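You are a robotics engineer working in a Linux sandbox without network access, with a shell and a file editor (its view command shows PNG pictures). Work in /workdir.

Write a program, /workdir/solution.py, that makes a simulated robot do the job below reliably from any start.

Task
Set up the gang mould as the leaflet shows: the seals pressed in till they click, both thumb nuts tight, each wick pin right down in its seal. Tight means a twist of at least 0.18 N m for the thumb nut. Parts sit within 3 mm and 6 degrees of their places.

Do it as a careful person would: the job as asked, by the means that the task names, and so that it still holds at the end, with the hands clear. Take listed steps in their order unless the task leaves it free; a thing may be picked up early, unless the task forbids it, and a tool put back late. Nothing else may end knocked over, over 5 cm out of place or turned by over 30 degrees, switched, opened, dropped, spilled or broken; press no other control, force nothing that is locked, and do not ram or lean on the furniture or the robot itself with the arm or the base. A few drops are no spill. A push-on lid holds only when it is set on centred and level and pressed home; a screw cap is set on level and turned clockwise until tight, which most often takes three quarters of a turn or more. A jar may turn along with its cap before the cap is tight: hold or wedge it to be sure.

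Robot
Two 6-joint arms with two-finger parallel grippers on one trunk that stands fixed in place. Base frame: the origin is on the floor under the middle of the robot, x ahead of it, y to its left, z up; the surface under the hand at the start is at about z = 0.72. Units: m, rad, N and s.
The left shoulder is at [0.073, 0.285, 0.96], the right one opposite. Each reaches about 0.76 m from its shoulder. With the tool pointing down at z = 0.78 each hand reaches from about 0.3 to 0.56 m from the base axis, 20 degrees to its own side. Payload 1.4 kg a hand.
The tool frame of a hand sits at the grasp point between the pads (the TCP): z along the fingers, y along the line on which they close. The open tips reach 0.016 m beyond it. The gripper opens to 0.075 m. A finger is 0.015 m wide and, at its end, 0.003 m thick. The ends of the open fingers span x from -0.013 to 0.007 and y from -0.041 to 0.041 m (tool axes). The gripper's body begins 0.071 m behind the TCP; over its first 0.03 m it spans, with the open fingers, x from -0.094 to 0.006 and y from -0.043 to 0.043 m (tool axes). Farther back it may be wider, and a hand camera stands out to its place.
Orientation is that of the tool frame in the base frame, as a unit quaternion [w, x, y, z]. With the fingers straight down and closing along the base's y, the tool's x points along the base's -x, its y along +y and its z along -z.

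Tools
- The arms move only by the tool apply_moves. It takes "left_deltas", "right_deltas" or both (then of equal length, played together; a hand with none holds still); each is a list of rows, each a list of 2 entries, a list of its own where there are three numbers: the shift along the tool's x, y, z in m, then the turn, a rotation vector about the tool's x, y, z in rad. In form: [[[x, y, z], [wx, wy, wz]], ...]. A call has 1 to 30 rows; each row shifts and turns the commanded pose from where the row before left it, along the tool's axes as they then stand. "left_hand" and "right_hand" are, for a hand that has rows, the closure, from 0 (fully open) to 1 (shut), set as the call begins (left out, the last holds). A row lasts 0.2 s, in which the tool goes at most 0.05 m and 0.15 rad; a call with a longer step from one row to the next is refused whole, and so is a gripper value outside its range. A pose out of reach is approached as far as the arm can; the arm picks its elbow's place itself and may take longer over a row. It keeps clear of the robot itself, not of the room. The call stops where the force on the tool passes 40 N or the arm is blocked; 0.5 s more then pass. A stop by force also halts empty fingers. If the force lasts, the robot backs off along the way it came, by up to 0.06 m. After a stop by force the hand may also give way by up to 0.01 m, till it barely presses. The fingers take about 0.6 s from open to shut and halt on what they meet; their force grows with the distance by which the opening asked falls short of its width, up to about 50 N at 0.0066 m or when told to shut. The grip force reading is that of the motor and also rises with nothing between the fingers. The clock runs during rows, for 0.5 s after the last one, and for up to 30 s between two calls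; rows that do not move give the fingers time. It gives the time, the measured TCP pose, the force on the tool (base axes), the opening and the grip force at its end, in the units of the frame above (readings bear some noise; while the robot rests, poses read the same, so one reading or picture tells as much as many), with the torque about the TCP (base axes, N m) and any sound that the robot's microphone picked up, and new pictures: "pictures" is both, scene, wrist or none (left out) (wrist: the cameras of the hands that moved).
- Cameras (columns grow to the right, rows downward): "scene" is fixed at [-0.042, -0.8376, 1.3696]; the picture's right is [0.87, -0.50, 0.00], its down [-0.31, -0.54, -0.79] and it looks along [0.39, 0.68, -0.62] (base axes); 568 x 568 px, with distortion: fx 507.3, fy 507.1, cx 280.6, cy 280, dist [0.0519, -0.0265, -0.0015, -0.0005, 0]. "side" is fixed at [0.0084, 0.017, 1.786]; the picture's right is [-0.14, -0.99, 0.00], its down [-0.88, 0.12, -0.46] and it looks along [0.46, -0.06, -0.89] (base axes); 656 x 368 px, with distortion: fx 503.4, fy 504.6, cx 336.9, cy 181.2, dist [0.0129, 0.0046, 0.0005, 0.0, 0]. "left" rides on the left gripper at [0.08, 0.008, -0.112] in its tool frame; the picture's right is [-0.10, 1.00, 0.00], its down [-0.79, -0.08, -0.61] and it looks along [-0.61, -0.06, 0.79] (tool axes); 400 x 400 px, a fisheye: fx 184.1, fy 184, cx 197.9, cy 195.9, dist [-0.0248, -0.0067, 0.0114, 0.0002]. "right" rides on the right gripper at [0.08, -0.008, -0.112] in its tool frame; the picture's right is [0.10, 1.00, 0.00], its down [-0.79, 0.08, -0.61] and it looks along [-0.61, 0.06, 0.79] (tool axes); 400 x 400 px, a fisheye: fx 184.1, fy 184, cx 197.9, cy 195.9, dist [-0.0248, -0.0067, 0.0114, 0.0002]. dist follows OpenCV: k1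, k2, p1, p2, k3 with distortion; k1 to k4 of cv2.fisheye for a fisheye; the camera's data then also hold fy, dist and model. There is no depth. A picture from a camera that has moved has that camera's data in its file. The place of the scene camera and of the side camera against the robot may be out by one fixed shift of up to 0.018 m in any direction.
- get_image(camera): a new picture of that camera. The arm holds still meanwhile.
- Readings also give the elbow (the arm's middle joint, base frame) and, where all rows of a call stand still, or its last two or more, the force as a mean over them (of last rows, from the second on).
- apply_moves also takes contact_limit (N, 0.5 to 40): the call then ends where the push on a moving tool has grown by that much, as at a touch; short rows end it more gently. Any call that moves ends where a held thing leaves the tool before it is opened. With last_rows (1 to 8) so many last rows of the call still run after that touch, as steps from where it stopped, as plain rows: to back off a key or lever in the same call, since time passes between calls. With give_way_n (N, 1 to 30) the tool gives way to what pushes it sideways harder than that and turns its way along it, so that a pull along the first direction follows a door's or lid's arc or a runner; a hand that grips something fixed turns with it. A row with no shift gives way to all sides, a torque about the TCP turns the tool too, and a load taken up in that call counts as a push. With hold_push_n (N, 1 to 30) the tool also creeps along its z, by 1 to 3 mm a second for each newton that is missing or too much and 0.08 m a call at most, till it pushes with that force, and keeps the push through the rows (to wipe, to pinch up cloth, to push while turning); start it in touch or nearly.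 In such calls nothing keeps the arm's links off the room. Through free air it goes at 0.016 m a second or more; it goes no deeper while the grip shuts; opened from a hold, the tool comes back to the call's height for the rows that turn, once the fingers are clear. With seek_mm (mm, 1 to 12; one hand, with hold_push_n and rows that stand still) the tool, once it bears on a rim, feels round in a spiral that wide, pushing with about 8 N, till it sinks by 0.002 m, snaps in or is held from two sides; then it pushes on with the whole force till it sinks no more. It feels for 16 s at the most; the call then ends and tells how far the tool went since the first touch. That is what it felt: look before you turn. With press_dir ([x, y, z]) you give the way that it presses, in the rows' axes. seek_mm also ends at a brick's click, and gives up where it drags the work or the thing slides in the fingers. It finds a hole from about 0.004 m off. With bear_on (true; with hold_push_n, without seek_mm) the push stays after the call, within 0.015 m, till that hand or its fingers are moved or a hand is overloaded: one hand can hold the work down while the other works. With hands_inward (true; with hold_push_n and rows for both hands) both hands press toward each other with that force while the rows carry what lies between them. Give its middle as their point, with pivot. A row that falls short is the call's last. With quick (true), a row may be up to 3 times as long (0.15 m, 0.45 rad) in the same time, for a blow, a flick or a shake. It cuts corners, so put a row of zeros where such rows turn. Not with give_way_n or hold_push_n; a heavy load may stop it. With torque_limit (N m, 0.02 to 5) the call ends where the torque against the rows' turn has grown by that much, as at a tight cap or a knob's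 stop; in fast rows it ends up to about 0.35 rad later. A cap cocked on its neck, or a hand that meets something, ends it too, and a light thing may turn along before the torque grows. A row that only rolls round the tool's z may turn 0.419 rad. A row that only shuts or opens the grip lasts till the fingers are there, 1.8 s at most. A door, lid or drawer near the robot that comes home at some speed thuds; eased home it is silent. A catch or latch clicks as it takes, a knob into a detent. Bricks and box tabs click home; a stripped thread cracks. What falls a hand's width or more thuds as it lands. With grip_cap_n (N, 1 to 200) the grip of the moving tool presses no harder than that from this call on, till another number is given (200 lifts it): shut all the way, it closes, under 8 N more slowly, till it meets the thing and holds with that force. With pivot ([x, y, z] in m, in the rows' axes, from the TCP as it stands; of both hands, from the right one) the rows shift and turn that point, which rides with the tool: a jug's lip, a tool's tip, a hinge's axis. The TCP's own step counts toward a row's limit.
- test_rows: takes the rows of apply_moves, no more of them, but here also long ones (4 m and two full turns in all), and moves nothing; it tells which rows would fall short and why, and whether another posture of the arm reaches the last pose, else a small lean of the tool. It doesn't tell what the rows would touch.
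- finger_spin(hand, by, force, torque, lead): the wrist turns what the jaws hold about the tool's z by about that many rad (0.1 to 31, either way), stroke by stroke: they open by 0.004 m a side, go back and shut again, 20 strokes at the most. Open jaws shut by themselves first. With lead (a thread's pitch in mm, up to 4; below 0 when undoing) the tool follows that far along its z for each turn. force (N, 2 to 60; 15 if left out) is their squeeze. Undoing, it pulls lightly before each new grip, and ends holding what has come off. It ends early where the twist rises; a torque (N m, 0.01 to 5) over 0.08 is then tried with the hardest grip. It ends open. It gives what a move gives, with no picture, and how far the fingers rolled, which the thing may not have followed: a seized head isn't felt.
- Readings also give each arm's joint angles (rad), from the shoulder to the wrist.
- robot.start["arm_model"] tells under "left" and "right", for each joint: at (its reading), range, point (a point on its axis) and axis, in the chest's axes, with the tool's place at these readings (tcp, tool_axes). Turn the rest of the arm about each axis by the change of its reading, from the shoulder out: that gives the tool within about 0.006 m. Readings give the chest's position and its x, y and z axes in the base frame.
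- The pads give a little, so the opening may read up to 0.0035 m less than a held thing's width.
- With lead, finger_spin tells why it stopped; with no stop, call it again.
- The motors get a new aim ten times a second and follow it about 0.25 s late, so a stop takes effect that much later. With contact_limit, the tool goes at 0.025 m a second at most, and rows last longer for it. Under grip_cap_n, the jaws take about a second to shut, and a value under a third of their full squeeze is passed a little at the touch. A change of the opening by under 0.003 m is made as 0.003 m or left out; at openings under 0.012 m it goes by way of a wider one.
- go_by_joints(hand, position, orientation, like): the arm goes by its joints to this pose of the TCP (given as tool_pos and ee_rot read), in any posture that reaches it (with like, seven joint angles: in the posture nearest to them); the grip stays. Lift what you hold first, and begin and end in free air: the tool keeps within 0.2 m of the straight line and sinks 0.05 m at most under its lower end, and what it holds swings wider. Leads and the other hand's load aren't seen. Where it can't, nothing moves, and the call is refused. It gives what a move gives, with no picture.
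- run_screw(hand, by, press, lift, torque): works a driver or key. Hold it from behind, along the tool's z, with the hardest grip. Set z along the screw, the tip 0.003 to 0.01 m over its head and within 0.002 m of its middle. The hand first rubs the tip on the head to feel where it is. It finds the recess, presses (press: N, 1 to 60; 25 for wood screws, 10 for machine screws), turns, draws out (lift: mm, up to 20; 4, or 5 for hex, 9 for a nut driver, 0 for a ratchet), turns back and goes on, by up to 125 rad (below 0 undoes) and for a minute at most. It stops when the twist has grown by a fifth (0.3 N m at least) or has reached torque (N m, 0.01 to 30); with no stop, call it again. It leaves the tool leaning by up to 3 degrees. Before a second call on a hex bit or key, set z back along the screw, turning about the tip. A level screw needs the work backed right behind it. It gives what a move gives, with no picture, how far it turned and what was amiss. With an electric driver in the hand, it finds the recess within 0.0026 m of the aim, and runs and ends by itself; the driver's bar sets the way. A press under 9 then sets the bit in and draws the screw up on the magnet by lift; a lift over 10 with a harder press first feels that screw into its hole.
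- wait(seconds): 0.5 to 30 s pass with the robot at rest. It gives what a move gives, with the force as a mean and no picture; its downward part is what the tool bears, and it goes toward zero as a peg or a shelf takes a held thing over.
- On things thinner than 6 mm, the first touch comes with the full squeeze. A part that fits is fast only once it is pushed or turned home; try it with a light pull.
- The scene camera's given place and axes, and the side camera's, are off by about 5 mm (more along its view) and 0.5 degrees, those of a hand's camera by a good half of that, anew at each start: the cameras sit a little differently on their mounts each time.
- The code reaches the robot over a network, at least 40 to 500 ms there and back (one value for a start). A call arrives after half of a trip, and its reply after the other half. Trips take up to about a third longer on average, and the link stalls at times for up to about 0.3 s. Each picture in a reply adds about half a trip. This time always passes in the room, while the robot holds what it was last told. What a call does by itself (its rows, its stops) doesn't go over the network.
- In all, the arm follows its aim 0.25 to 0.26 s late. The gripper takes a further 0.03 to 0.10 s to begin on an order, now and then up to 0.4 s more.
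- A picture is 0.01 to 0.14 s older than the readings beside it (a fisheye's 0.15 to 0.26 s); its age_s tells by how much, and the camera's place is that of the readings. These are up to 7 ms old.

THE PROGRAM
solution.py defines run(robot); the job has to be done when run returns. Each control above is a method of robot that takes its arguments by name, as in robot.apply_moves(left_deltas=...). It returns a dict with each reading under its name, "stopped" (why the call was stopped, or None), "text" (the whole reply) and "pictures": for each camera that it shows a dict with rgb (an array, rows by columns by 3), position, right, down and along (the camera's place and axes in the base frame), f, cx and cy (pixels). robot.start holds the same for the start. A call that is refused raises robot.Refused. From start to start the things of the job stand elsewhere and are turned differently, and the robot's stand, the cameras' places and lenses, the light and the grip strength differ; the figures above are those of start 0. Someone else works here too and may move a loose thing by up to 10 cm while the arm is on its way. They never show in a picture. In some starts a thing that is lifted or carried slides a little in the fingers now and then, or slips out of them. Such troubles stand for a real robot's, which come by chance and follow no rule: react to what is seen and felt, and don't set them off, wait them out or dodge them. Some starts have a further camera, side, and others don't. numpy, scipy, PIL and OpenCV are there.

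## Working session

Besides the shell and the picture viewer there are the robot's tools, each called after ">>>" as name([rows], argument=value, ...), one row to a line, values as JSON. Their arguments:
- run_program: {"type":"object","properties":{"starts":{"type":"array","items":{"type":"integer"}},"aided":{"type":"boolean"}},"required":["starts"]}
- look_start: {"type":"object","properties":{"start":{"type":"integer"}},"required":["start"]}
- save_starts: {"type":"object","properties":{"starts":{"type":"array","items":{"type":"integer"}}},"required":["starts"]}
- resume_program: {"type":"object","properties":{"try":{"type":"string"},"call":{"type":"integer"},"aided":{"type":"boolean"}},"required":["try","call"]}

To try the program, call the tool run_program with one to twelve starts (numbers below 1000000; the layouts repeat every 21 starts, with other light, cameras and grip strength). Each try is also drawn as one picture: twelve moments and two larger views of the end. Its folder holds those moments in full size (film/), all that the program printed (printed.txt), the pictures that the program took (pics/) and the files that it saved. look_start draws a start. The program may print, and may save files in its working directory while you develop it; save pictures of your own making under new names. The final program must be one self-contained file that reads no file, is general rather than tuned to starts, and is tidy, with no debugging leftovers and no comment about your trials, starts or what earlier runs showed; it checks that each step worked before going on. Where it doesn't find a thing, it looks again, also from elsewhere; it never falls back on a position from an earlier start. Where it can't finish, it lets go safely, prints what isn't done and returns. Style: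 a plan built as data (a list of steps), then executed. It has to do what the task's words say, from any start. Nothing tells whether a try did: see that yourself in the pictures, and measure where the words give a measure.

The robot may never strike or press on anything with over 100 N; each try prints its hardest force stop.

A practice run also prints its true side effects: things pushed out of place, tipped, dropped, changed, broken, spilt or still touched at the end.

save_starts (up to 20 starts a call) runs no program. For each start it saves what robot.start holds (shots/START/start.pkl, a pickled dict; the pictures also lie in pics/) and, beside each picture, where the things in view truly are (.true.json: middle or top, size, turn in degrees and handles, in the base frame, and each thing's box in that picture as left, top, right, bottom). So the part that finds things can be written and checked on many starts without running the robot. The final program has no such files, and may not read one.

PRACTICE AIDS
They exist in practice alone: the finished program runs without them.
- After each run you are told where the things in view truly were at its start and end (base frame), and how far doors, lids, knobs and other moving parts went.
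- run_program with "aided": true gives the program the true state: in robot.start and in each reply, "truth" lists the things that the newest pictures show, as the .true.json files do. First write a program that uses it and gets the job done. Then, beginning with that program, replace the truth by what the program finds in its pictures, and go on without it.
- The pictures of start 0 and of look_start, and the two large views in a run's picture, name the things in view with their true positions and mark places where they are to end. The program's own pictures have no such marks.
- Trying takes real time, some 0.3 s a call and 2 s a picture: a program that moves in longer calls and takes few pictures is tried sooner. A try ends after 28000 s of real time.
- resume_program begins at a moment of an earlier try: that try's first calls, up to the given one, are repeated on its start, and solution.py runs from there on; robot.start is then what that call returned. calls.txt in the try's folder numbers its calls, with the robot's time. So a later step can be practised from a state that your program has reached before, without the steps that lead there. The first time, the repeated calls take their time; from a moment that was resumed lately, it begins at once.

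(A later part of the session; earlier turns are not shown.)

>>> run_program(starts=[107,110,112,113,116,118,120,122,124,125], aided=true)

```text
start 107: the program ran to its end; ended at 830 s after 460 calls; force stops 0; side effects: none; picture: runs/023_start107/film.png
truly, at the start (base frame, m): mould tube middle [0.487, 0.451, 0.772], turned -102.0 degrees; centring cap middle [0.321, -0.049, 0.729], turned 83.0 degrees; wick pin middle [0.609, -0.216, 0.797], turned -90.0 degrees; mould tube middle [0.622, 0.249, 0.772], turned 61.0 degrees; centring cap middle [0.387, -0.374, 0.729], turned 105.0 degrees; wick pin middle [0.609, -0.262, 0.797], turned -90.0 degrees; mould tube middle [0.34, 0.42, 0.772], turned -29.0 degrees; centring cap middle [0.382, -0.197, 0.729], turned -160.0 degrees; wick pin middle [0.61, -0.307, 0.797], turned -90.0 degrees; mould tube middle [0.63, 0.389, 0.772], turned -48.0 degrees; centring cap middle [0.536, -0.41, 0.729], turned -87.0 degrees; wick pin middle [0.611, -0.354, 0.797], turned -90.0 degrees; clamp plate middle [0.39, 0.015, 0.736], turned -90.0 degrees; tip seal middle [0.32, 0.188, 0.729], turned -23.0 degrees; tip seal middle [0.328, 0.274, 0.729], turned -129.0 degrees; tip seal middle [0.524, 0.249, 0.729], turned -99.0 degrees
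truly, at the end (base frame, m): mould tube middle [0.525, -0.066, 0.792], turned 177.0 degrees; centring cap middle [0.321, -0.049, 0.729], turned 83.0 degrees; wick pin middle [0.609, -0.216, 0.797], turned -90.0 degrees; mould tube middle [0.525, 0.041, 0.792], turned 22.0 degrees; centring cap middle [0.387, -0.374, 0.729], turned 105.0 degrees; wick pin middle [0.609, -0.262, 0.797], turned -90.0 degrees; mould tube middle [0.525, -0.012, 0.792], turned -123.0 degrees; centring cap middle [0.382, -0.197, 0.729], turned -160.0 degrees; wick pin middle [0.61, -0.307, 0.797], turned -90.0 degrees; mould tube middle [0.689, 0.369, 0.742], turned -70.0 degrees; centring cap middle [0.536, -0.41, 0.729], turned -87.0 degrees; wick pin middle [0.611, -0.354, 0.797], turned -90.0 degrees; clamp plate middle [0.39, 0.015, 0.736], turned -90.0 degrees; tip seal middle [0.525, -0.012, 0.741], turned -54.0 degrees; tip seal middle [0.525, 0.042, 0.741], turned -108.0 degrees; tip seal middle [0.525, 0.096, 0.741], turned 20.0 degrees
Could not yet press seal 3 in till it clicks: the seal is not where it was.
Could not yet stand tube 4 on its seal: the left arm stopped: stopped in row 6 (left hand): the held thing left the tool; the commanded pose is now the measured one.
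Could not yet stand tube 4 on its seal: the tube is not at its place.
Could not yet stand tube 4 on its seal: the tube is not where it was.
Could not yet stand tube 4 on its seal: no tube is in sight.
Could not yet stand tube 4 on its seal: no tube is in sight.
Could not yet stand tube 4 on its seal: no tube is in sight.
Stopping: could not stand tube 4 on its seal. Not done: stand tube 4 on its seal; lay the clamp plate over the tubes; screw thumb nut 1 tight; screw thumb nut 2 tight; set cap 1 on its tube; set cap 2 on its tube; set cap 3 on its tube; set cap 4 on its tube; push wick pin 1 down into its seal; push wick pin 2 down into its seal; push wick pin 3 down into its seal; push wick pin 4 down into its seal.

start 110: the program ran to its end; ended at 1212 s after 556 calls; force stops 0; side effects: none; picture: runs/023_start110/film.png
truly, at the start (base frame, m): mould tube middle [0.313, 0.32, 0.772], turned -6.0 degrees; centring cap middle [0.209, 0.007, 0.729], turned -64.0 degrees; wick pin middle [0.509, -0.216, 0.797], turned -90.0 degrees; mould tube middle [0.62, 0.327, 0.772], turned 43.0 degrees; centring cap middle [0.392, -0.415, 0.729], turned -99.0 degrees; wick pin middle [0.509, -0.262, 0.797], turned -90.0 degrees; mould tube middle [0.541, 0.254, 0.772], turned 22.0 degrees; centring cap middle [0.586, -0.296, 0.729], turned -82.0 degrees; wick pin middle [0.51, -0.307, 0.797], turned -90.0 degrees; mould tube middle [0.49, 0.366, 0.772], turned 179.0 degrees; centring cap middle [0.251, -0.407, 0.729], turned 135.0 degrees; wick pin middle [0.511, -0.354, 0.797], turned -90.0 degrees; clamp plate middle [0.29, 0.015, 0.736], turned -90.0 degrees; tip seal middle [0.274, 0.225, 0.729], turned -71.0 degrees; tip seal middle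 [0.282, 0.388, 0.729], turned -28.0 degrees; tip seal middle [0.47, 0.222, 0.729], turned 122.0 degrees
truly, at the end (base frame, m): mould tube middle [0.425, -0.013, 0.792], turned -86.0 degrees; centring cap middle [0.209, 0.007, 0.729], turned -64.0 degrees; wick pin middle [0.509, -0.216, 0.797], turned -90.0 degrees; mould tube middle [0.425, 0.096, 0.792], turned -25.0 degrees; centring cap middle [0.426, 0.097, 0.846], turned -26.0 degrees; wick pin middle [0.509, -0.262, 0.797], turned -90.0 degrees; mould tube middle [0.425, 0.042, 0.792], turned -47.0 degrees; centring cap middle [0.426, -0.013, 0.846], turned 50.0 degrees; wick pin middle [0.51, -0.307, 0.797], turned -90.0 degrees; mould tube middle [0.425, -0.066, 0.792], turned 121.0 degrees; centring cap middle [0.425, 0.041, 0.846], turned -82.0 degrees; wick pin middle [0.511, -0.354, 0.797], turned -90.0 degrees; clamp plate middle [0.425, 0.015, 0.82], turned -90.0 degrees; tip seal middle [0.425, -0.066, 0.741], turned 50.0 degrees; tip seal middle [0.425, 0.042, 0.741], turned -146.0 degrees; tip seal middle [0.425, 0.096, 0.741], turned 112.0 degrees
Could not yet press seal 2 in till it clicks: the seal is not where it was.
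Could not yet set cap 4 on its tube: the right arm stopped: right hand out of reach, approached as far as the arm can.
Could not yet set cap 4 on its tube: the right arm stopped: right hand out of reach, approached as far as the arm can.
Could not yet set cap 4 on its tube: the right arm stopped: right hand out of reach, approached as far as the arm can.
Could not yet set cap 4 on its tube: the right arm stopped: right hand out of reach, approached as far as the arm can.
Could not yet set cap 4 on its tube: the right arm stopped: right hand out of reach, approached as far as the arm can.
Could not yet set cap 4 on its tube: the right arm stopped: right hand out of reach, approached as far as the arm can.
Stopping: could not set cap 4 on its tube. Not done: set cap 4 on its tube; push wick pin 1 down into its seal; push wick pin 2 down into its seal; push wick pin 3 down into its seal; push wick pin 4 down into its seal.

start 112: the program ran to its end; ended at 875 s after 492 calls; force stops 0; side effects: none; picture: runs/023_start112/film.png
truly, at the start (base frame, m): mould tube middle [0.338, 0.165, 0.772], turned -9.0 degrees; centring cap middle [0.693, -0.425, 0.729], turned -2.0 degrees; wick pin middle [0.559, -0.366, 0.797], turned -90.0 degrees; mould tube middle [0.515, 0.102, 0.772], turned 178.0 degrees; centring cap middle [0.29, -0.46, 0.729], turned -66.0 degrees; wick pin middle [0.559, -0.412, 0.797], turned -90.0 degrees; mould tube middle [0.512, 0.204, 0.772], turned 42.0 degrees; centring cap middle [0.403, -0.399, 0.729], turned 177.0 degrees; wick pin middle [0.56, -0.457, 0.797], turned -90.0 degrees; mould tube middle [0.734, 0.166, 0.772], turned 91.0 degrees; centring cap middle [0.441, -0.541, 0.729], turned 176.0 degrees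; wick pin middle [0.561, -0.504, 0.797], turned -90.0 degrees; clamp plate middle [0.34, -0.135, 0.736], turned -90.0 degrees; tip seal middle [0.295, 0.098, 0.729], turned -22.0 degrees; tip seal middle [0.399, 0.318, 0.729], turned -179.0 degrees; tip seal middle [0.416, 0.116, 0.729], turned -78.0 degrees
truly, at the end (base frame, m): mould tube middle [0.475, -0.216, 0.792], turned -51.0 degrees; centring cap middle [0.693, -0.425, 0.729], turned -2.0 degrees; wick pin middle [0.559, -0.366, 0.797], turned -90.0 degrees; mould tube middle [0.474, -0.162, 0.792], turned -164.0 degrees; centring cap middle [0.29, -0.46, 0.729], turned -66.0 degrees; wick pin middle [0.559, -0.412, 0.797], turned -90.0 degrees; mould tube middle [0.475, -0.108, 0.792], turned -2.0 degrees; centring cap middle [0.403, -0.399, 0.729], turned 177.0 degrees; wick pin middle [0.56, -0.457, 0.797], turned -90.0 degrees; mould tube middle [0.475, -0.054, 0.792], turned 80.0 degrees; centring cap middle [0.441, -0.541, 0.729], turned 176.0 degrees; wick pin middle [0.559, -0.503, 0.797], turned -90.0 degrees; clamp plate middle [0.34, -0.135, 0.736], turned -90.0 degrees; tip seal middle [0.475, -0.216, 0.741], turned 57.0 degrees; tip seal middle [0.475, -0.108, 0.741], turned 127.0 degrees; tip seal middle [0.475, -0.162, 0.741], turned -115.0 degrees
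Could not yet stand tube 4 on its seal: the tube is not at its place.
Could not yet stand tube 4 on its seal: the tube is not where it was.
Could not yet stand tube 4 on its seal: the tube is not where it was.
Could not yet stand tube 4 on its seal: the tube is not where it was.
Could not yet stand tube 4 on its seal: the tube is not where it was.
Could not yet stand tube 4 on its seal: the tube is not where it was.
Stopping: could not stand tube 4 on its seal. Not done: stand tube 4 on its seal; lay the clamp plate over the tubes; screw thumb nut 1 tight; screw thumb nut 2 tight; set cap 1 on its tube; set cap 2 on its tube; set cap 3 on its tube; set cap 4 on its tube; push wick pin 1 down into its seal; push wick pin 2 down into its seal; push wick pin 3 down into its seal; push wick pin 4 down into its seal.

start 113: the program ran to its end; ended at 1327 s after 672 calls; force stops 0; side effects: none; picture: runs/023_start113/film.png
truly, at the start (base frame, m): mould tube middle [0.254, 0.34, 0.772], turned 81.0 degrees; centring cap middle [0.424, -0.366, 0.729], turned -134.0 degrees; wick pin middle [0.559, -0.166, 0.797], turned -90.0 degrees; mould tube middle [0.64, 0.406, 0.772], turned -3.0 degrees; centring cap middle [0.432, -0.232, 0.729], turned -52.0 degrees; wick pin middle [0.559, -0.212, 0.797], turned -90.0 degrees; mould tube middle [0.505, 0.311, 0.772], turned -58.0 degrees; centring cap middle [0.339, -0.35, 0.729], turned -3.0 degrees; wick pin middle [0.56, -0.257, 0.797], turned -90.0 degrees; mould tube middle [0.327, 0.442, 0.772], turned -97.0 degrees; centring cap middle [0.324, -0.197, 0.729], turned 9.0 degrees; wick pin middle [0.561, -0.304, 0.797], turned -90.0 degrees; clamp plate middle [0.34, 0.065, 0.736],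 turned -90.0 degrees; tip seal middle [0.415, 0.295, 0.729], turned -69.0 degrees; tip seal middle [0.337, 0.328, 0.729], turned -62.0 degrees; tip seal middle [0.401, 0.224, 0.729], turned 2.0 degrees
truly, at the end (base frame, m): mould tube middle [0.475, 0.092, 0.792], turned -20.0 degrees; centring cap middle [0.474, 0.037, 0.846], turned -78.0 degrees; wick pin middle [0.474, -0.017, 0.808], turned -73.0 degrees; mould tube middle [0.474, 0.146, 0.792], turned -64.0 degrees; centring cap middle [0.474, 0.092, 0.846], turned -16.0 degrees; wick pin middle [0.474, 0.037, 0.808], turned -53.0 degrees; mould tube middle [0.476, -0.016, 0.792], turned -98.0 degrees; centring cap middle [0.475, -0.017, 0.846], turned 87.0 degrees; wick pin middle [0.474, 0.092, 0.808], turned -54.0 degrees; mould tube middle [0.475, 0.038, 0.792], turned 162.0 degrees; centring cap middle [0.474, 0.146, 0.846], turned 40.0 degrees; wick pin middle [0.474, 0.146, 0.808], turned -44.0 degrees; clamp plate middle [0.475, 0.065, 0.82], turned -90.0 degrees; tip seal middle [0.475, 0.092, 0.741], turned 168.0 degrees; tip seal middle [0.475, 0.038, 0.741], turned -4.0 degrees; tip seal middle [0.475, 0.146, 0.741], turned -126.0 degrees
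Could not yet press seal 2 in till it clicks: the seal is not where it was.
Could not yet screw thumb nut 1 tight: the nut does not sit right.

start 116: the program ran to its end; ended at 1025 s after 556 calls; force stops 0; side effects: none; picture: runs/023_start116/film.png
truly, at the start (base frame, m): mould tube middle [0.463, 0.265, 0.772], turned -113.0 degrees; centring cap middle [0.357, -0.345, 0.729], turned 2.0 degrees; wick pin middle [0.559, -0.266, 0.797], turned -90.0 degrees; mould tube middle [0.643, 0.311, 0.772], turned 90.0 degrees; centring cap middle [0.472, -0.369, 0.729], turned 179.0 degrees; wick pin middle [0.559, -0.312, 0.797], turned -90.0 degrees; mould tube middle [0.424, 0.353, 0.772], turned 139.0 degrees; centring cap middle [0.251, -0.406, 0.729], turned -74.0 degrees; wick pin middle [0.56, -0.357, 0.797], turned -90.0 degrees; mould tube middle [0.278, 0.276, 0.772], turned -94.0 degrees; centring cap middle [0.249, -0.047, 0.729], turned 80.0 degrees; wick pin middle [0.561, -0.404, 0.797], turned -90.0 degrees; clamp plate middle [0.34, -0.037, 0.736], turned -92.0 degrees; tip seal middle [0.341, 0.159, 0.729], turned -96.0 degrees; tip seal middle [0.339, 0.401, 0.729], turned -53.0 degrees; tip seal middle [0.423, 0.166, 0.729], turned -103.0 degrees
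truly, at the end (base frame, m): mould tube middle [0.474, -0.062, 0.792], turned -166.0 degrees; centring cap middle [0.357, -0.345, 0.729], turned 2.0 degrees; wick pin middle [0.559, -0.266, 0.797], turned -90.0 degrees; mould tube middle [0.475, 0.046, 0.792], turned 38.0 degrees; centring cap middle [0.472, -0.369, 0.729], turned 179.0 degrees; wick pin middle [0.559, -0.312, 0.797], turned -90.0 degrees; mould tube middle [0.474, -0.116, 0.792], turned 97.0 degrees; centring cap middle [0.251, -0.406, 0.729], turned -74.0 degrees; wick pin middle [0.56, -0.357, 0.797], turned -90.0 degrees; mould tube middle [0.475, -0.008, 0.792], turned -87.0 degrees; centring cap middle [0.249, -0.047, 0.729], turned 80.0 degrees; wick pin middle [0.561, -0.404, 0.797], turned -90.0 degrees; clamp plate middle [0.475, -0.035, 0.82], turned -90.0 degrees; tip seal middle [0.475, -0.116, 0.741], turned -77.0 degrees; tip seal middle [0.475, -0.062, 0.741], turned -64.0 degrees; tip seal middle [0.475, -0.008, 0.741], turned -155.0 degrees
Could not yet screw thumb nut 2 tight: the right arm stopped: stopped in row 5 (right hand): the held thing left the tool; the commanded pose is now the measured one.
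Could not yet screw thumb nut 2 tight: the nut is not at its place.
Could not yet screw thumb nut 2 tight: the nut is not where it was.
Could not yet screw thumb nut 2 tight: the nut is not where it was.
Could not yet screw thumb nut 2 tight: the nut is not where it was.
Could not yet screw thumb nut 2 tight: the nut is not where it was.
Stopping: could not screw thumb nut 2 tight. Not done: screw thumb nut 2 tight; set cap 1 on its tube; set cap 2 on its tube; set cap 3 on its tube; set cap 4 on its tube; push wick pin 1 down into its seal; push wick pin 2 down into its seal; push wick pin 3 down into its seal; push wick pin 4 down into its seal.

start 118: the program ran to its end; ended at 882 s after 478 calls; force stops 0; side effects: none; picture: runs/023_start118/film.png
truly, at the start (base frame, m): mould tube middle [0.511, 0.379, 0.772], turned 105.0 degrees; centring cap middle [0.354, -0.362, 0.729], turned -85.0 degrees; wick pin middle [0.609, -0.216, 0.797], turned -90.0 degrees; mould tube middle [0.344, 0.39, 0.772], turned 64.0 degrees; centring cap middle [0.312, -0.142, 0.729], turned -107.0 degrees; wick pin middle [0.609, -0.262, 0.797], turned -90.0 degrees; mould tube middle [0.508, 0.456, 0.772], turned 83.0 degrees; centring cap middle [0.656, -0.439, 0.729], turned -62.0 degrees; wick pin middle [0.61, -0.307, 0.797], turned -90.0 degrees; mould tube middle [0.586, 0.289, 0.772], turned 105.0 degrees; centring cap middle [0.546, -0.319, 0.729], turned 61.0 degrees; wick pin middle [0.611, -0.354, 0.797], turned -90.0 degrees; clamp plate middle [0.39, 0.015, 0.736], turned -90.0 degrees; tip seal middle [0.379, 0.289, 0.729], turned -107.0 degrees; tip seal middle [0.31, 0.231, 0.729], turned 169.0 degrees; tip seal middle [0.488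, 0.241, 0.729], turned -53.0 degrees
truly, at the end (base frame, m): mould tube middle [0.525, -0.012, 0.792], turned 37.0 degrees; centring cap middle [0.354, -0.362, 0.729], turned -85.0 degrees; wick pin middle [0.609, -0.216, 0.797], turned -90.0 degrees; mould tube middle [0.524, 0.096, 0.792], turned -24.0 degrees; centring cap middle [0.312, -0.142, 0.729], turned -107.0 degrees; wick pin middle [0.609, -0.262, 0.797], turned -90.0 degrees; mould tube middle [0.524, 0.042, 0.792], turned 15.0 degrees; centring cap middle [0.656, -0.439, 0.729], turned -62.0 degrees; wick pin middle [0.61, -0.307, 0.797], turned -90.0 degrees; mould tube middle [0.524, -0.066, 0.792], turned 66.0 degrees; centring cap middle [0.546, -0.319, 0.729], turned 61.0 degrees; wick pin middle [0.611, -0.354, 0.797], turned -90.0 degrees; clamp plate middle [0.525, 0.015, 0.82], turned -90.0 degrees; tip seal middle [0.525, -0.012, 0.741], turned -162.0 degrees; tip seal middle [0.525, 0.042, 0.741], turned -167.0 degrees; tip seal middle [0.525, -0.066, 0.741], turned -115.0 degrees
Could not yet lay the clamp plate over the tubes: the plate is not at its place.
Could not yet lay the clamp plate over the tubes: no plate is in sight.
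Could not yet lay the clamp plate over the tubes: no plate is in sight.
Could not yet lay the clamp plate over the tubes: no plate is in sight.
Could not yet lay the clamp plate over the tubes: no plate is in sight.
Could not yet lay the clamp plate over the tubes: no plate is in sight.
Stopping: could not lay the clamp plate over the tubes. Not done: lay the clamp plate over the tubes; screw thumb nut 1 tight; screw thumb nut 2 tight; set cap 1 on its tube; set cap 2 on its tube; set cap 3 on its tube; set cap 4 on its tube; push wick pin 1 down into its seal; push wick pin 2 down into its seal; push wick pin 3 down into its seal; push wick pin 4 down into its seal.

start 120: the program ran to its end; ended at 996 s after 489 calls; force stops 0; side effects: none; picture: runs/023_start120/film.png
truly, at the start (base frame, m): mould tube middle [0.565, 0.242, 0.772], turned 1.0 degrees; centring cap middle [0.348, -0.251, 0.729], turned 6.0 degrees; wick pin middle [0.609, -0.266, 0.797], turned -90.0 degrees; mould tube middle [0.537, 0.335, 0.772], turned 179.0 degrees; centring cap middle [0.366, -0.406, 0.729], turned -6.0 degrees; wick pin middle [0.609, -0.312, 0.797], turned -90.0 degrees; mould tube middle [0.45, 0.42, 0.772], turned 128.0 degrees; centring cap middle [0.319, -0.107, 0.729], turned -173.0 degrees; wick pin middle [0.61, -0.357, 0.797], turned -90.0 degrees; mould tube middle [0.61, 0.326, 0.772], turned 47.0 degrees; centring cap middle [0.452, -0.328, 0.729], turned 87.0 degrees; wick pin middle [0.611, -0.404, 0.797], turned -90.0 degrees; clamp plate middle [0.39, -0.035, 0.736], turned -90.0 degrees; tip seal middle [0.317, 0.161, 0.729], turned -77.0 degrees; tip seal middle [0.33, 0.283, 0.729], turned -3.0 degrees; tip seal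 middle [0.537, 0.17, 0.729], turned -25.0 degrees
truly, at the end (base frame, m): mould tube middle [0.526, -0.008, 0.792], turned -42.0 degrees; centring cap middle [0.348, -0.251, 0.729], turned 6.0 degrees; wick pin middle [0.609, -0.266, 0.797], turned -90.0 degrees; mould tube middle [0.525, -0.062, 0.792], turned 126.0 degrees; centring cap middle [0.366, -0.406, 0.729], turned -6.0 degrees; wick pin middle [0.609, -0.312, 0.797], turned -90.0 degrees; mould tube middle [0.525, -0.116, 0.792], turned 66.0 degrees; centring cap middle [0.319, -0.107, 0.729], turned -173.0 degrees; wick pin middle [0.61, -0.357, 0.797], turned -90.0 degrees; mould tube middle [0.525, 0.046, 0.792], turned -5.0 degrees; centring cap middle [0.452, -0.328, 0.729], turned 87.0 degrees; wick pin middle [0.611, -0.404, 0.797], turned -90.0 degrees; clamp plate middle [0.525, -0.035, 0.82], turned -90.0 degrees; tip seal middle [0.525, -0.116, 0.741], turned -76.0 degrees; tip seal middle [0.525, -0.008, 0.741], turned 14.0 degrees; tip seal middle [0.525, 0.046, 0.741], turned -68.0 degrees
Could not yet lay the clamp plate over the tubes: the plate is not at its place.
Could not yet lay the clamp plate over the tubes: no plate is in sight.
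Could not yet lay the clamp plate over the tubes: no plate is in sight.
Could not yet lay the clamp plate over the tubes: no plate is in sight.
Could not yet lay the clamp plate over the tubes: no plate is in sight.
Could not yet lay the clamp plate over the tubes: no plate is in sight.
Stopping: could not lay the clamp plate over the tubes. Not done: lay the clamp plate over the tubes; screw thumb nut 1 tight; screw thumb nut 2 tight; set cap 1 on its tube; set cap 2 on its tube; set cap 3 on its tube; set cap 4 on its tube; push wick pin 1 down into its seal; push wick pin 2 down into its seal; push wick pin 3 down into its seal; push wick pin 4 down into its seal.

start 122: the program ran to its end; ended at 1016 s after 610 calls; force stops 1, the hardest at 40 N; side effects: none; picture: runs/023_start122/film.png
truly, at the start (base frame, m): mould tube middle [0.538, 0.187, 0.772], turned -33.0 degrees; centring cap middle [0.401, -0.24, 0.729], turned 159.0 degrees; wick pin middle [0.609, -0.266, 0.797], turned -90.0 degrees; mould tube middle [0.464, 0.36, 0.772], turned 112.0 degrees; centring cap middle [0.342, -0.451, 0.729], turned -94.0 degrees; wick pin middle [0.609, -0.312, 0.797], turned -90.0 degrees; mould tube middle [0.663, 0.26, 0.772], turned -6.0 degrees; centring cap middle [0.718, -0.297, 0.729], turned -77.0 degrees; wick pin middle [0.61, -0.357, 0.797], turned -90.0 degrees; mould tube middle [0.546, 0.281, 0.772], turned -4.0 degrees; centring cap middle [0.557, -0.465, 0.729], turned -77.0 degrees; wick pin middle [0.611, -0.404, 0.797], turned -90.0 degrees; clamp plate middle [0.39, -0.035, 0.736], turned -90.0 degrees; tip seal middle [0.327, 0.217, 0.729], turned 119.0 degrees; tip seal middle [0.337, 0.322, 0.729], turned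 -108.0 degrees; tip seal middle [0.425, 0.184, 0.729], turned -92.0 degrees
truly, at the end (base frame, m): mould tube middle [0.525, -0.116, 0.792], turned -52.0 degrees; centring cap middle [0.401, -0.24, 0.729], turned 159.0 degrees; wick pin middle [0.609, -0.266, 0.797], turned -90.0 degrees; mould tube middle [0.524, -0.062, 0.792], turned 64.0 degrees; centring cap middle [0.342, -0.451, 0.729], turned -94.0 degrees; wick pin middle [0.609, -0.312, 0.797], turned -90.0 degrees; mould tube middle [0.523, 0.046, 0.792], turned -55.0 degrees; centring cap middle [0.718, -0.297, 0.729], turned -77.0 degrees; wick pin middle [0.61, -0.357, 0.797], turned -90.0 degrees; mould tube middle [0.524, -0.008, 0.792], turned -53.0 degrees; centring cap middle [0.557, -0.465, 0.729], turned -77.0 degrees; wick pin middle [0.611, -0.404, 0.797], turned -90.0 degrees; clamp plate middle [0.524, -0.036, 0.82], turned -89.0 degrees; tip seal middle [0.524, -0.009, 0.741], turned 136.0 degrees; tip seal middle [0.523, 0.045, 0.741], turned 150.0 degrees; tip seal middle [0.525, -0.117, 0.741], turned -142.0 degrees
Could not yet press seal 1 in till it clicks: the fingers missed the seal.
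Could not yet press seal 1 in till it clicks: the left arm stopped: stopped in row 2 (left hand): the force on the tool passed its limit at 40 N (the readings are from after the stop); the commanded pose is now the measured one.
Could not yet lay the clamp plate over the tubes: the plate is not at its place.
Could not yet lay the clamp plate over the tubes: no plate is in sight.
Could not yet lay the clamp plate over the tubes: no plate is in sight.
Could not yet lay the clamp plate over the tubes: no plate is in sight.
Could not yet lay the clamp plate over the tubes: no plate is in sight.
Could not yet lay the clamp plate over the tubes: no plate is in sight.
Stopping: could not lay the clamp plate over the tubes. Not done: lay the clamp plate over the tubes; screw thumb nut 1 tight; screw thumb nut 2 tight; set cap 1 on its tube; set cap 2 on its tube; set cap 3 on its tube; set cap 4 on its tube; push wick pin 1 down into its seal; push wick pin 2 down into its seal; push wick pin 3 down into its seal; push wick pin 4 down into its seal.

start 124: the program ran to its end; ended at 1564 s after 674 calls; force stops 0; side effects: none; picture: runs/023_start124/film.png
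truly, at the start (base frame, m): mould tube middle [0.297, 0.158, 0.772], turned 76.0 degrees; centring cap middle [0.646, -0.4, 0.729], turned 166.0 degrees; wick pin middle [0.559, -0.366, 0.797], turned -90.0 degrees; mould tube middle [0.509, 0.103, 0.772], turned -60.0 degrees; centring cap middle [0.26, -0.309, 0.729], turned 61.0 degrees; wick pin middle [0.559, -0.412, 0.797], turned -90.0 degrees; mould tube middle [0.617, 0.15, 0.772], turned 51.0 degrees; centring cap middle [0.474, -0.487, 0.729], turned 137.0 degrees; wick pin middle [0.56, -0.457, 0.797], turned -90.0 degrees; mould tube middle [0.444, 0.26, 0.772], turned 129.0 degrees; centring cap middle [0.301, -0.557, 0.729], turned 24.0 degrees; wick pin middle [0.561, -0.504, 0.797], turned -90.0 degrees; clamp plate middle [0.34, -0.135, 0.736], turned -90.0 degrees; tip seal middle [0.267, 0.045, 0.729], turned -85.0 degrees; tip seal middle [0.354, 0.259, 0.729], turned 106.0 degrees; tip seal middle [0.381, 0.09, 0.729], turned -109.0 degrees
truly, at the end (base frame, m): mould tube middle [0.475, -0.216, 0.792], turned 26.0 degrees; centring cap middle [0.646, -0.4, 0.729], turned 166.0 degrees; wick pin middle [0.559, -0.366, 0.797], turned -90.0 degrees; mould tube middle [0.474, -0.162, 0.792], turned -41.0 degrees; centring cap middle [0.26, -0.309, 0.729], turned 61.0 degrees; wick pin middle [0.559, -0.412, 0.797], turned -90.0 degrees; mould tube middle [0.474, -0.055, 0.792], turned 11.0 degrees; centring cap middle [0.474, -0.487, 0.729], turned 137.0 degrees; wick pin middle [0.56, -0.457, 0.797], turned -90.0 degrees; mould tube middle [0.475, -0.108, 0.792], turned 88.0 degrees; centring cap middle [0.301, -0.557, 0.729], turned 24.0 degrees; wick pin middle [0.561, -0.504,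 0.797], turned -90.0 degrees; clamp plate middle [0.475, -0.136, 0.82], turned -90.0 degrees; tip seal middle [0.475, -0.216, 0.741], turned -105.0 degrees; tip seal middle [0.475, -0.108, 0.741], turned 125.0 degrees; tip seal middle [0.475, -0.162, 0.741], turned -145.0 degrees
Could not yet screw thumb nut 1 tight: the right arm stopped: stopped in row 6 (right hand): the held thing left the tool; the commanded pose is now the measured one.
Could not yet screw thumb nut 1 tight: the nut is not at its place.
Could not yet screw thumb nut 2 tight: the nut does not go tight.
Could not yet screw thumb nut 2 tight: the nut is not where it was.
Could not yet screw thumb nut 2 tight: the nut is not where it was.
Could not yet screw thumb nut 2 tight: the nut is not at its place.
Could not yet screw thumb nut 2 tight: no nut is in sight.
Could not yet screw thumb nut 2 tight: no nut is in sight.
Stopping: could not screw thumb nut 2 tight. Not done: screw thumb nut 2 tight; set cap 1 on its tube; set cap 2 on its tube; set cap 3 on its tube; set cap 4 on its tube; push wick pin 1 down into its seal; push wick pin 2 down into its seal; push wick pin 3 down into its seal; push wick pin 4 down into its seal.

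start 125: the program ran to its end; ended at 1282 s after 622 calls; force stops 0; side effects: none; picture: runs/023_start125/film.png
truly, at the start (base frame, m): mould tube middle [0.24, -0.085, 0.772], turned 70.0 degrees; centring cap middle [0.31, -0.465, 0.729], turned 177.0 degrees; wick pin middle [0.559, -0.366, 0.797], turned -90.0 degrees; mould tube middle [0.402, 0.295, 0.772], turned -47.0 degrees; centring cap middle [0.391, -0.507, 0.729], turned -120.0 degrees; wick pin middle [0.559, -0.412, 0.797], turned -90.0 degrees; mould tube middle [0.494, 0.079, 0.772], turned 58.0 degrees; centring cap middle [0.325, -0.347, 0.729], turned -16.0 degrees; wick pin middle [0.56, -0.457, 0.797], turned -90.0 degrees; mould tube middle [0.463, 0.156, 0.772], turned 92.0 degrees; centring cap middle [0.504, -0.568, 0.729], turned 93.0 degrees; wick pin middle [0.561, -0.504, 0.797], turned -90.0 degrees; clamp plate middle [0.34, -0.135, 0.736], turned -90.0 degrees; tip seal middle [0.325, 0.107, 0.729], turned 0.0 degrees; tip seal middle [0.33, 0.277, 0.729], turned -114.0 degrees; tip seal middle [0.397, 0.094, 0.729], turned -78.0 degrees
truly, at the end (base frame, m): mould tube middle [0.474, -0.216, 0.792], turned 17.0 degrees; centring cap middle [0.473, -0.108, 0.846], turned -62.0 degrees; wick pin middle [0.474, -0.054, 0.808], turned -53.0 degrees; mould tube middle [0.475, -0.054, 0.792], turned -97.0 degrees; centring cap middle [0.474, -0.054, 0.846], turned -49.0 degrees; wick pin middle [0.473, -0.108, 0.808], turned -54.0 degrees; mould tube middle [0.474, -0.162, 0.792], turned 78.0 degrees; centring cap middle [0.474, -0.161, 0.846], turned -24.0 degrees; wick pin middle [0.474, -0.161, 0.808], turned -54.0 degrees; mould tube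 middle [0.474, -0.108, 0.792], turned 61.0 degrees; centring cap middle [0.474, -0.216, 0.846], turned 94.0 degrees; wick pin middle [0.474, -0.216, 0.808], turned -53.0 degrees; clamp plate middle [0.475, -0.135, 0.82], turned -90.0 degrees; tip seal middle [0.475, -0.216, 0.741], turned 32.0 degrees; tip seal middle [0.475, -0.054, 0.741], turned -114.0 degrees; tip seal middle [0.475, -0.162, 0.741], turned -120.0 degrees
```

```bash
cd /workdir; for s in 118 120 122 113 125 116 124 110; do echo "--- $s"; grep -E "seen plate" runs/023_start$s/notes.txt; done; echo; grep -h "seen" runs/023_*/notes.txt | awk '{print $2,$3,$4,$5}' | sort | awk '{k=$1; a[k]=a[k]" "$2":"$3$4} END{for(k in a) print k, a[k]}' | fold -w 220
```

```text
--- 118
  seen plate 126 [0.98, 0.06] [0.4, 0.8, 0.2, 1.8, -1.4, -0.0]
--- 120
  seen plate 126 [1.0, 0.09] [-0.6, -0.6, -0.2, -0.2, -3.1, 0.0]
--- 122
  seen plate 126 [0.91, 0.03] [0.2, -0.7, -0.6, -7.4, 5.5, 0.0]
--- 113
  seen plate 128 [0.94, 0.31] [-0.1, 0.8, 1.1, -6.4, 0.2, -0.0]
--- 125
  seen plate 123 [0.95, 0.57] [0.1, 1.8, -0.1, -11.8, -24.5, -0.0]
--- 116
  seen plate 155 [0.94, 0.24] [0.8, -0.3, 0.4, 2.1, 5.0, 0.0]
--- 124
  seen plate 113 [0.96, 0.57] [0.4, 1.0, 0.5, 2.7, -0.0, 0.0]
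--- 110
  seen plate 128 [1.0, 0.29] [-0.4, -0.6, -0.6, 7.0, -8.8, 0.0]

cap  55:[0.96,0.73] 56:[0.84,0.84] 56:[0.88,0.82] 56:[0.89,0.63] 56:[0.89,0.82] 56:[0.95,0.77] 56:[0.95,0.91] 57:[0.88,0.83] 57:[0.91,0.85] 57:[0.91,0.91] 57:[0.93,0.96]
nut  66:[0.56,0.71] 66:[0.61,0.56] 66:[0.64,0.47] 66:[0.64,0.64] 66:[0.65,0.46] 66:[0.7,0.54] 66:[0.71,0.61] 66:[0.73,0.49] 66:[0.74,0.51] 66:[0.77,0.56] 66:[0.82,0.44] 67:[0.24,0.0] 67:[0.42,0.0] 67:[0.55,0.6] 67:[0.58,
0.69] 67:[0.6,0.58] 67:[0.63,0.47] 67:[0.66,0.49] 67:[0.66,0.53] 68:[0.81,0.65] 70:[0.26,0.29] 71:[0.44,0.31] 74:[0.68,0.5]
plate  113:[0.96,0.57] 123:[0.95,0.57] 126:[0.91,0.03] 126:[0.98,0.06] 126:[1.0,0.09] 128:[0.94,0.31] 128:[1.0,0.29] 155:[0.94,0.24]
tube  101:[0.88,0.99] 101:[0.9,0.95] 107:[0.92,0.99] 120:[0.91,0.62] 124:[0.9,0.77] 129:[0.8,0.9] 133:[0.85,0.95] 133:[0.88,0.99] 134:[0.96,0.99] 135:[0.86,0.92] 136:[0.92,0.99] 137:[0.23,0.09] 137:[0.84,0.99] 137:[0.88,
0.99] 137:[0.9,0.99] 137:[0.91,0.99] 137:[0.91,0.99] 139:[0.86,0.99] 139:[0.88,0.99] 139:[0.88,0.99] 139:[0.93,0.99] 139:[0.94,0.99] 139:[0.95,0.99] 139:[0.95,0.99] 139:[0.96,0.99] 141:[0.78,0.99] 141:[0.84,0.99] 141:[0.
87,0.99] 141:[0.87,0.99] 141:[0.91,0.99] 141:[0.91,0.99] 141:[0.91,0.99] 141:[0.92,0.99] 141:[0.92,0.99] 141:[0.93,0.99] 141:[0.94,0.94] 143:[0.81,0.94] 145:[0.77,0.11] 146:[0.83,0.98] 152:[0.86,0.99]
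pin  24:[0.75,0.93] 24:[0.79,0.94] 24:[0.92,0.87] 26:[0.73,0.94] 26:[0.73,0.97] 26:[0.81,0.97] 26:[0.96,0.96] 26:[0.96,0.97]
seal  60:[0.67,0.91] 60:[0.7,0.95] 61:[0.51,0.97] 61:[0.61,0.99] 61:[0.66,0.95] 61:[0.69,0.94] 61:[0.7,0.89] 61:[0.72,0.79] 61:[0.72,0.98] 61:[0.74,0.88] 61:[0.74,0.94] 62:[0.58,0.87] 62:[0.61,0.95] 62:[0.61,0.98] 62:[0.
63,0.8] 62:[0.63,0.96] 62:[0.63,0.97] 62:[0.65,0.94] 62:[0.66,0.95] 62:[0.66,0.97] 62:[0.71,0.91] 62:[0.71,0.93] 62:[0.74,0.95] 62:[0.81,0.91] 62:[0.84,0.89] 63:[0.75,0.94] 63:[0.76,0.87] 63:[0.78,0.92] 64:[0.77,0.97] 65
:[0.77,0.82] 65:[0.77,0.99] 65:[0.78,0.99] 65:[0.82,0.91] 66:[0.71,0.68] 66:[0.73,0.62] 66:[0.73,0.87] 66:[0.77,0.75] 66:[0.79,0.97] 66:[0.8,0.99] 67:[0.73,0.77] 67:[0.76,0.58]
```

```bash
cd /workdir && cat tmp/v1.py; cat tmp/core.py; cat tmp/tr.py
```

```text
exec(open('/workdir/tmp/hold_test.py').read().split("if __name__")[0])
ims=[]
for a in sys.argv[1:]:
    run,look,kn=a.split(':'); v=loadd(glob.glob('runs/%s'%run)[0])[int(look)]; kind=KD[kn]; tip=carry(v.tool,TIP)
    pose=min([p for n,p in v.parts if n==kn],key=lambda p:norm(carry(p,carry(inv(kind.holds[0]),TIP)*[0,0,1])-tip))
    ims.append(pinhole(v,carry(pose,[0,0,dict(pin=.137,tube=.09).get(kn,.008)]),.04,400,[(kind.shape,pose)]))
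save(tile(ims,4))
import glob,pickle,sys,os,json,time
for _f in sorted(glob.glob('/workdir/s/[a-x]_*.py')): exec(compile(open(_f).read(),_f,'exec'))
from PIL import Image
def note(*a): pass
def f2(v): return np.round(np.asarray(v, float), 2).tolist()
def mm(v): return np.round(np.asarray(v) * 1000, 1).tolist()
np.set_printoptions(precision=4,suppress=True,linewidth=200)
def save(a,f='/workdir/tmp/a.png'): Image.fromarray(np.clip(a,0,255).astype(np.uint8)).save(f)
def up(a,k): return cv2.resize(a,None,fx=k,fy=k,interpolation=cv2.INTER_CUBIC)
def tile(ims,cols):
    h=max(i.shape[0] for i in ims); w=max(i.shape[1] for i in ims); rows=(len(ims)+cols-1)//cols
    W=np.zeros((rows*h,cols*w,3),np.uint8)
    for k,i in enumerate(ims): W[k//cols*h:k//cols*h+i.shape[0],k%cols*w:k%cols*w+i.shape[1]]=i
    return W
def read_q(r,side):
    w,x,y,z=r[side+'_ee_rot']; T=shift(r[side+'_tool_pos']); T[:3,:3]=Rotation.from_quat([x,y,z,w]).as_matrix(); return inverse(side,T)
def views_of(run,skip=1):
    out=[];last={}
    for e in pickle.load(open(run+'/log.pkl','rb'))[:]:
        r=e[2]; last={**last,**r}
        if skip: skip-=1; continue
        for n,p in r.get('pictures',{}).items():
            if n in SHOULDER: out.append(View(p,n,read_q(last,n),last[n+'_gripper_width']))
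    return out
def pinhole(v,target,half,n=400,things=(),blockers=(),upv=Z):
    "upright pinhole crop around a point, with model edges drawn"
    z=np.array(target,float)-v.eye; d=norm(z); z/=d; x=np.cross(z,upv); x/=norm(x); y=np.cross(z,x)
    t=half/d*np.linspace(-1,1,n)
    im=np.clip(cv2.remap(v.rgb,v.project(v.eye+z+t[None,:,None]*x+t[:,None,None]*y).astype(np.float32),None,cv2.INTER_LANCZOS4),0,255)
    for shape,pose in things:
        P=visible_edges(v,shape,pose,blockers)[0]-v.eye
        for u in (np.c_[P@x,P@y]/(P@z)[:,None]/(half/d)+1)*(n-1)/2:
            if np.all(abs(u)<1e4): cv2.circle(im,(int(round(u[0]*16)),int(round(u[1]*16))),14,(0,255,255),-1,cv2.LINE_AA,4)
    return im
def loadv(run):
    D,plate,base=pickle.load(open(run+'/views.pkl','rb')); V=[]
    for d in D: v=object.__new__(View); v.__dict__=d; V.append(v)
    return V,plate,base
def truths(s):
    out={}
    for f in glob.glob('/workdir/shots/%d/pics/*.true.json'%(s%21)):
        T=json.load(open(f)); T=T['things'] if isinstance(T,dict) else T
        for t in T: out[(t['name'],tuple(t['centre']))]=t
    return list(out.values())
def gauge(s,plate):
    t=[t for t in truths(s) if t['name']=='clamp plate'][0]
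    return plate@inv(standing(*t['centre'][:2],PLATE_REST,(t['yaw']+90)*DEG))
def loadd(run):
    out={}
    if os.path.exists(run+'/dev.pkl'): rows=pickle.load(open(run+'/dev.pkl','rb'))
    else:
        rows=[]; f=open(run+'/views.pk','rb')
        while f.peek(1):
            r=pickle.load(f)
            for k in ('rgb','clear'): r[1][k]=cv2.imdecode(r[1][k],-1)
            rows.append(r)
    for n,d,mount,parts,base in rows:
        v=object.__new__(View); v.__dict__=d; v.mount=mount; v.parts=parts; v.base=base; v.tool=v.pose@inv(mount); out[n]=v
    return out
SH=dict(seal=SEAL,tube=TUBE,nut=NUT,cap=CAP,pin=PIN,plate=PLATE)
def nearest(v,name):
    tip=carry(v.tool,TIP); return min([p for n,p in v.parts if n==name],key=lambda p:norm(place_of(p)[:2]-tip[:2]))
import pickle,sys,numpy as np
run=sys.argv[1]; name=sys.argv[2]; a,b=int(sys.argv[3]),int(sys.argv[4])
L=pickle.load(open(run+'/log.pkl','rb'))
for i in range(a,b):
    n,kw,r=L[i]
    side='left' if 'left_deltas' in kw else 'right'
    T=r.get('truth') or []
    p=np.array(r[side+'_tool_pos'])
    c=[t for t in T if name in t['name']]
    s=''
    if c:
        t=min(c,key=lambda t:np.linalg.norm(np.array(t['centre'])-p)); s=str({k:t[k] for k in t if k in('centre','tilt','foot_top_z')})
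    print(i,round(r['clock'],1),len(kw.get(side+'_deltas',[])),kw.get('pictures',''),p.tolist(),r[side+'_wrist_force'],s)
```

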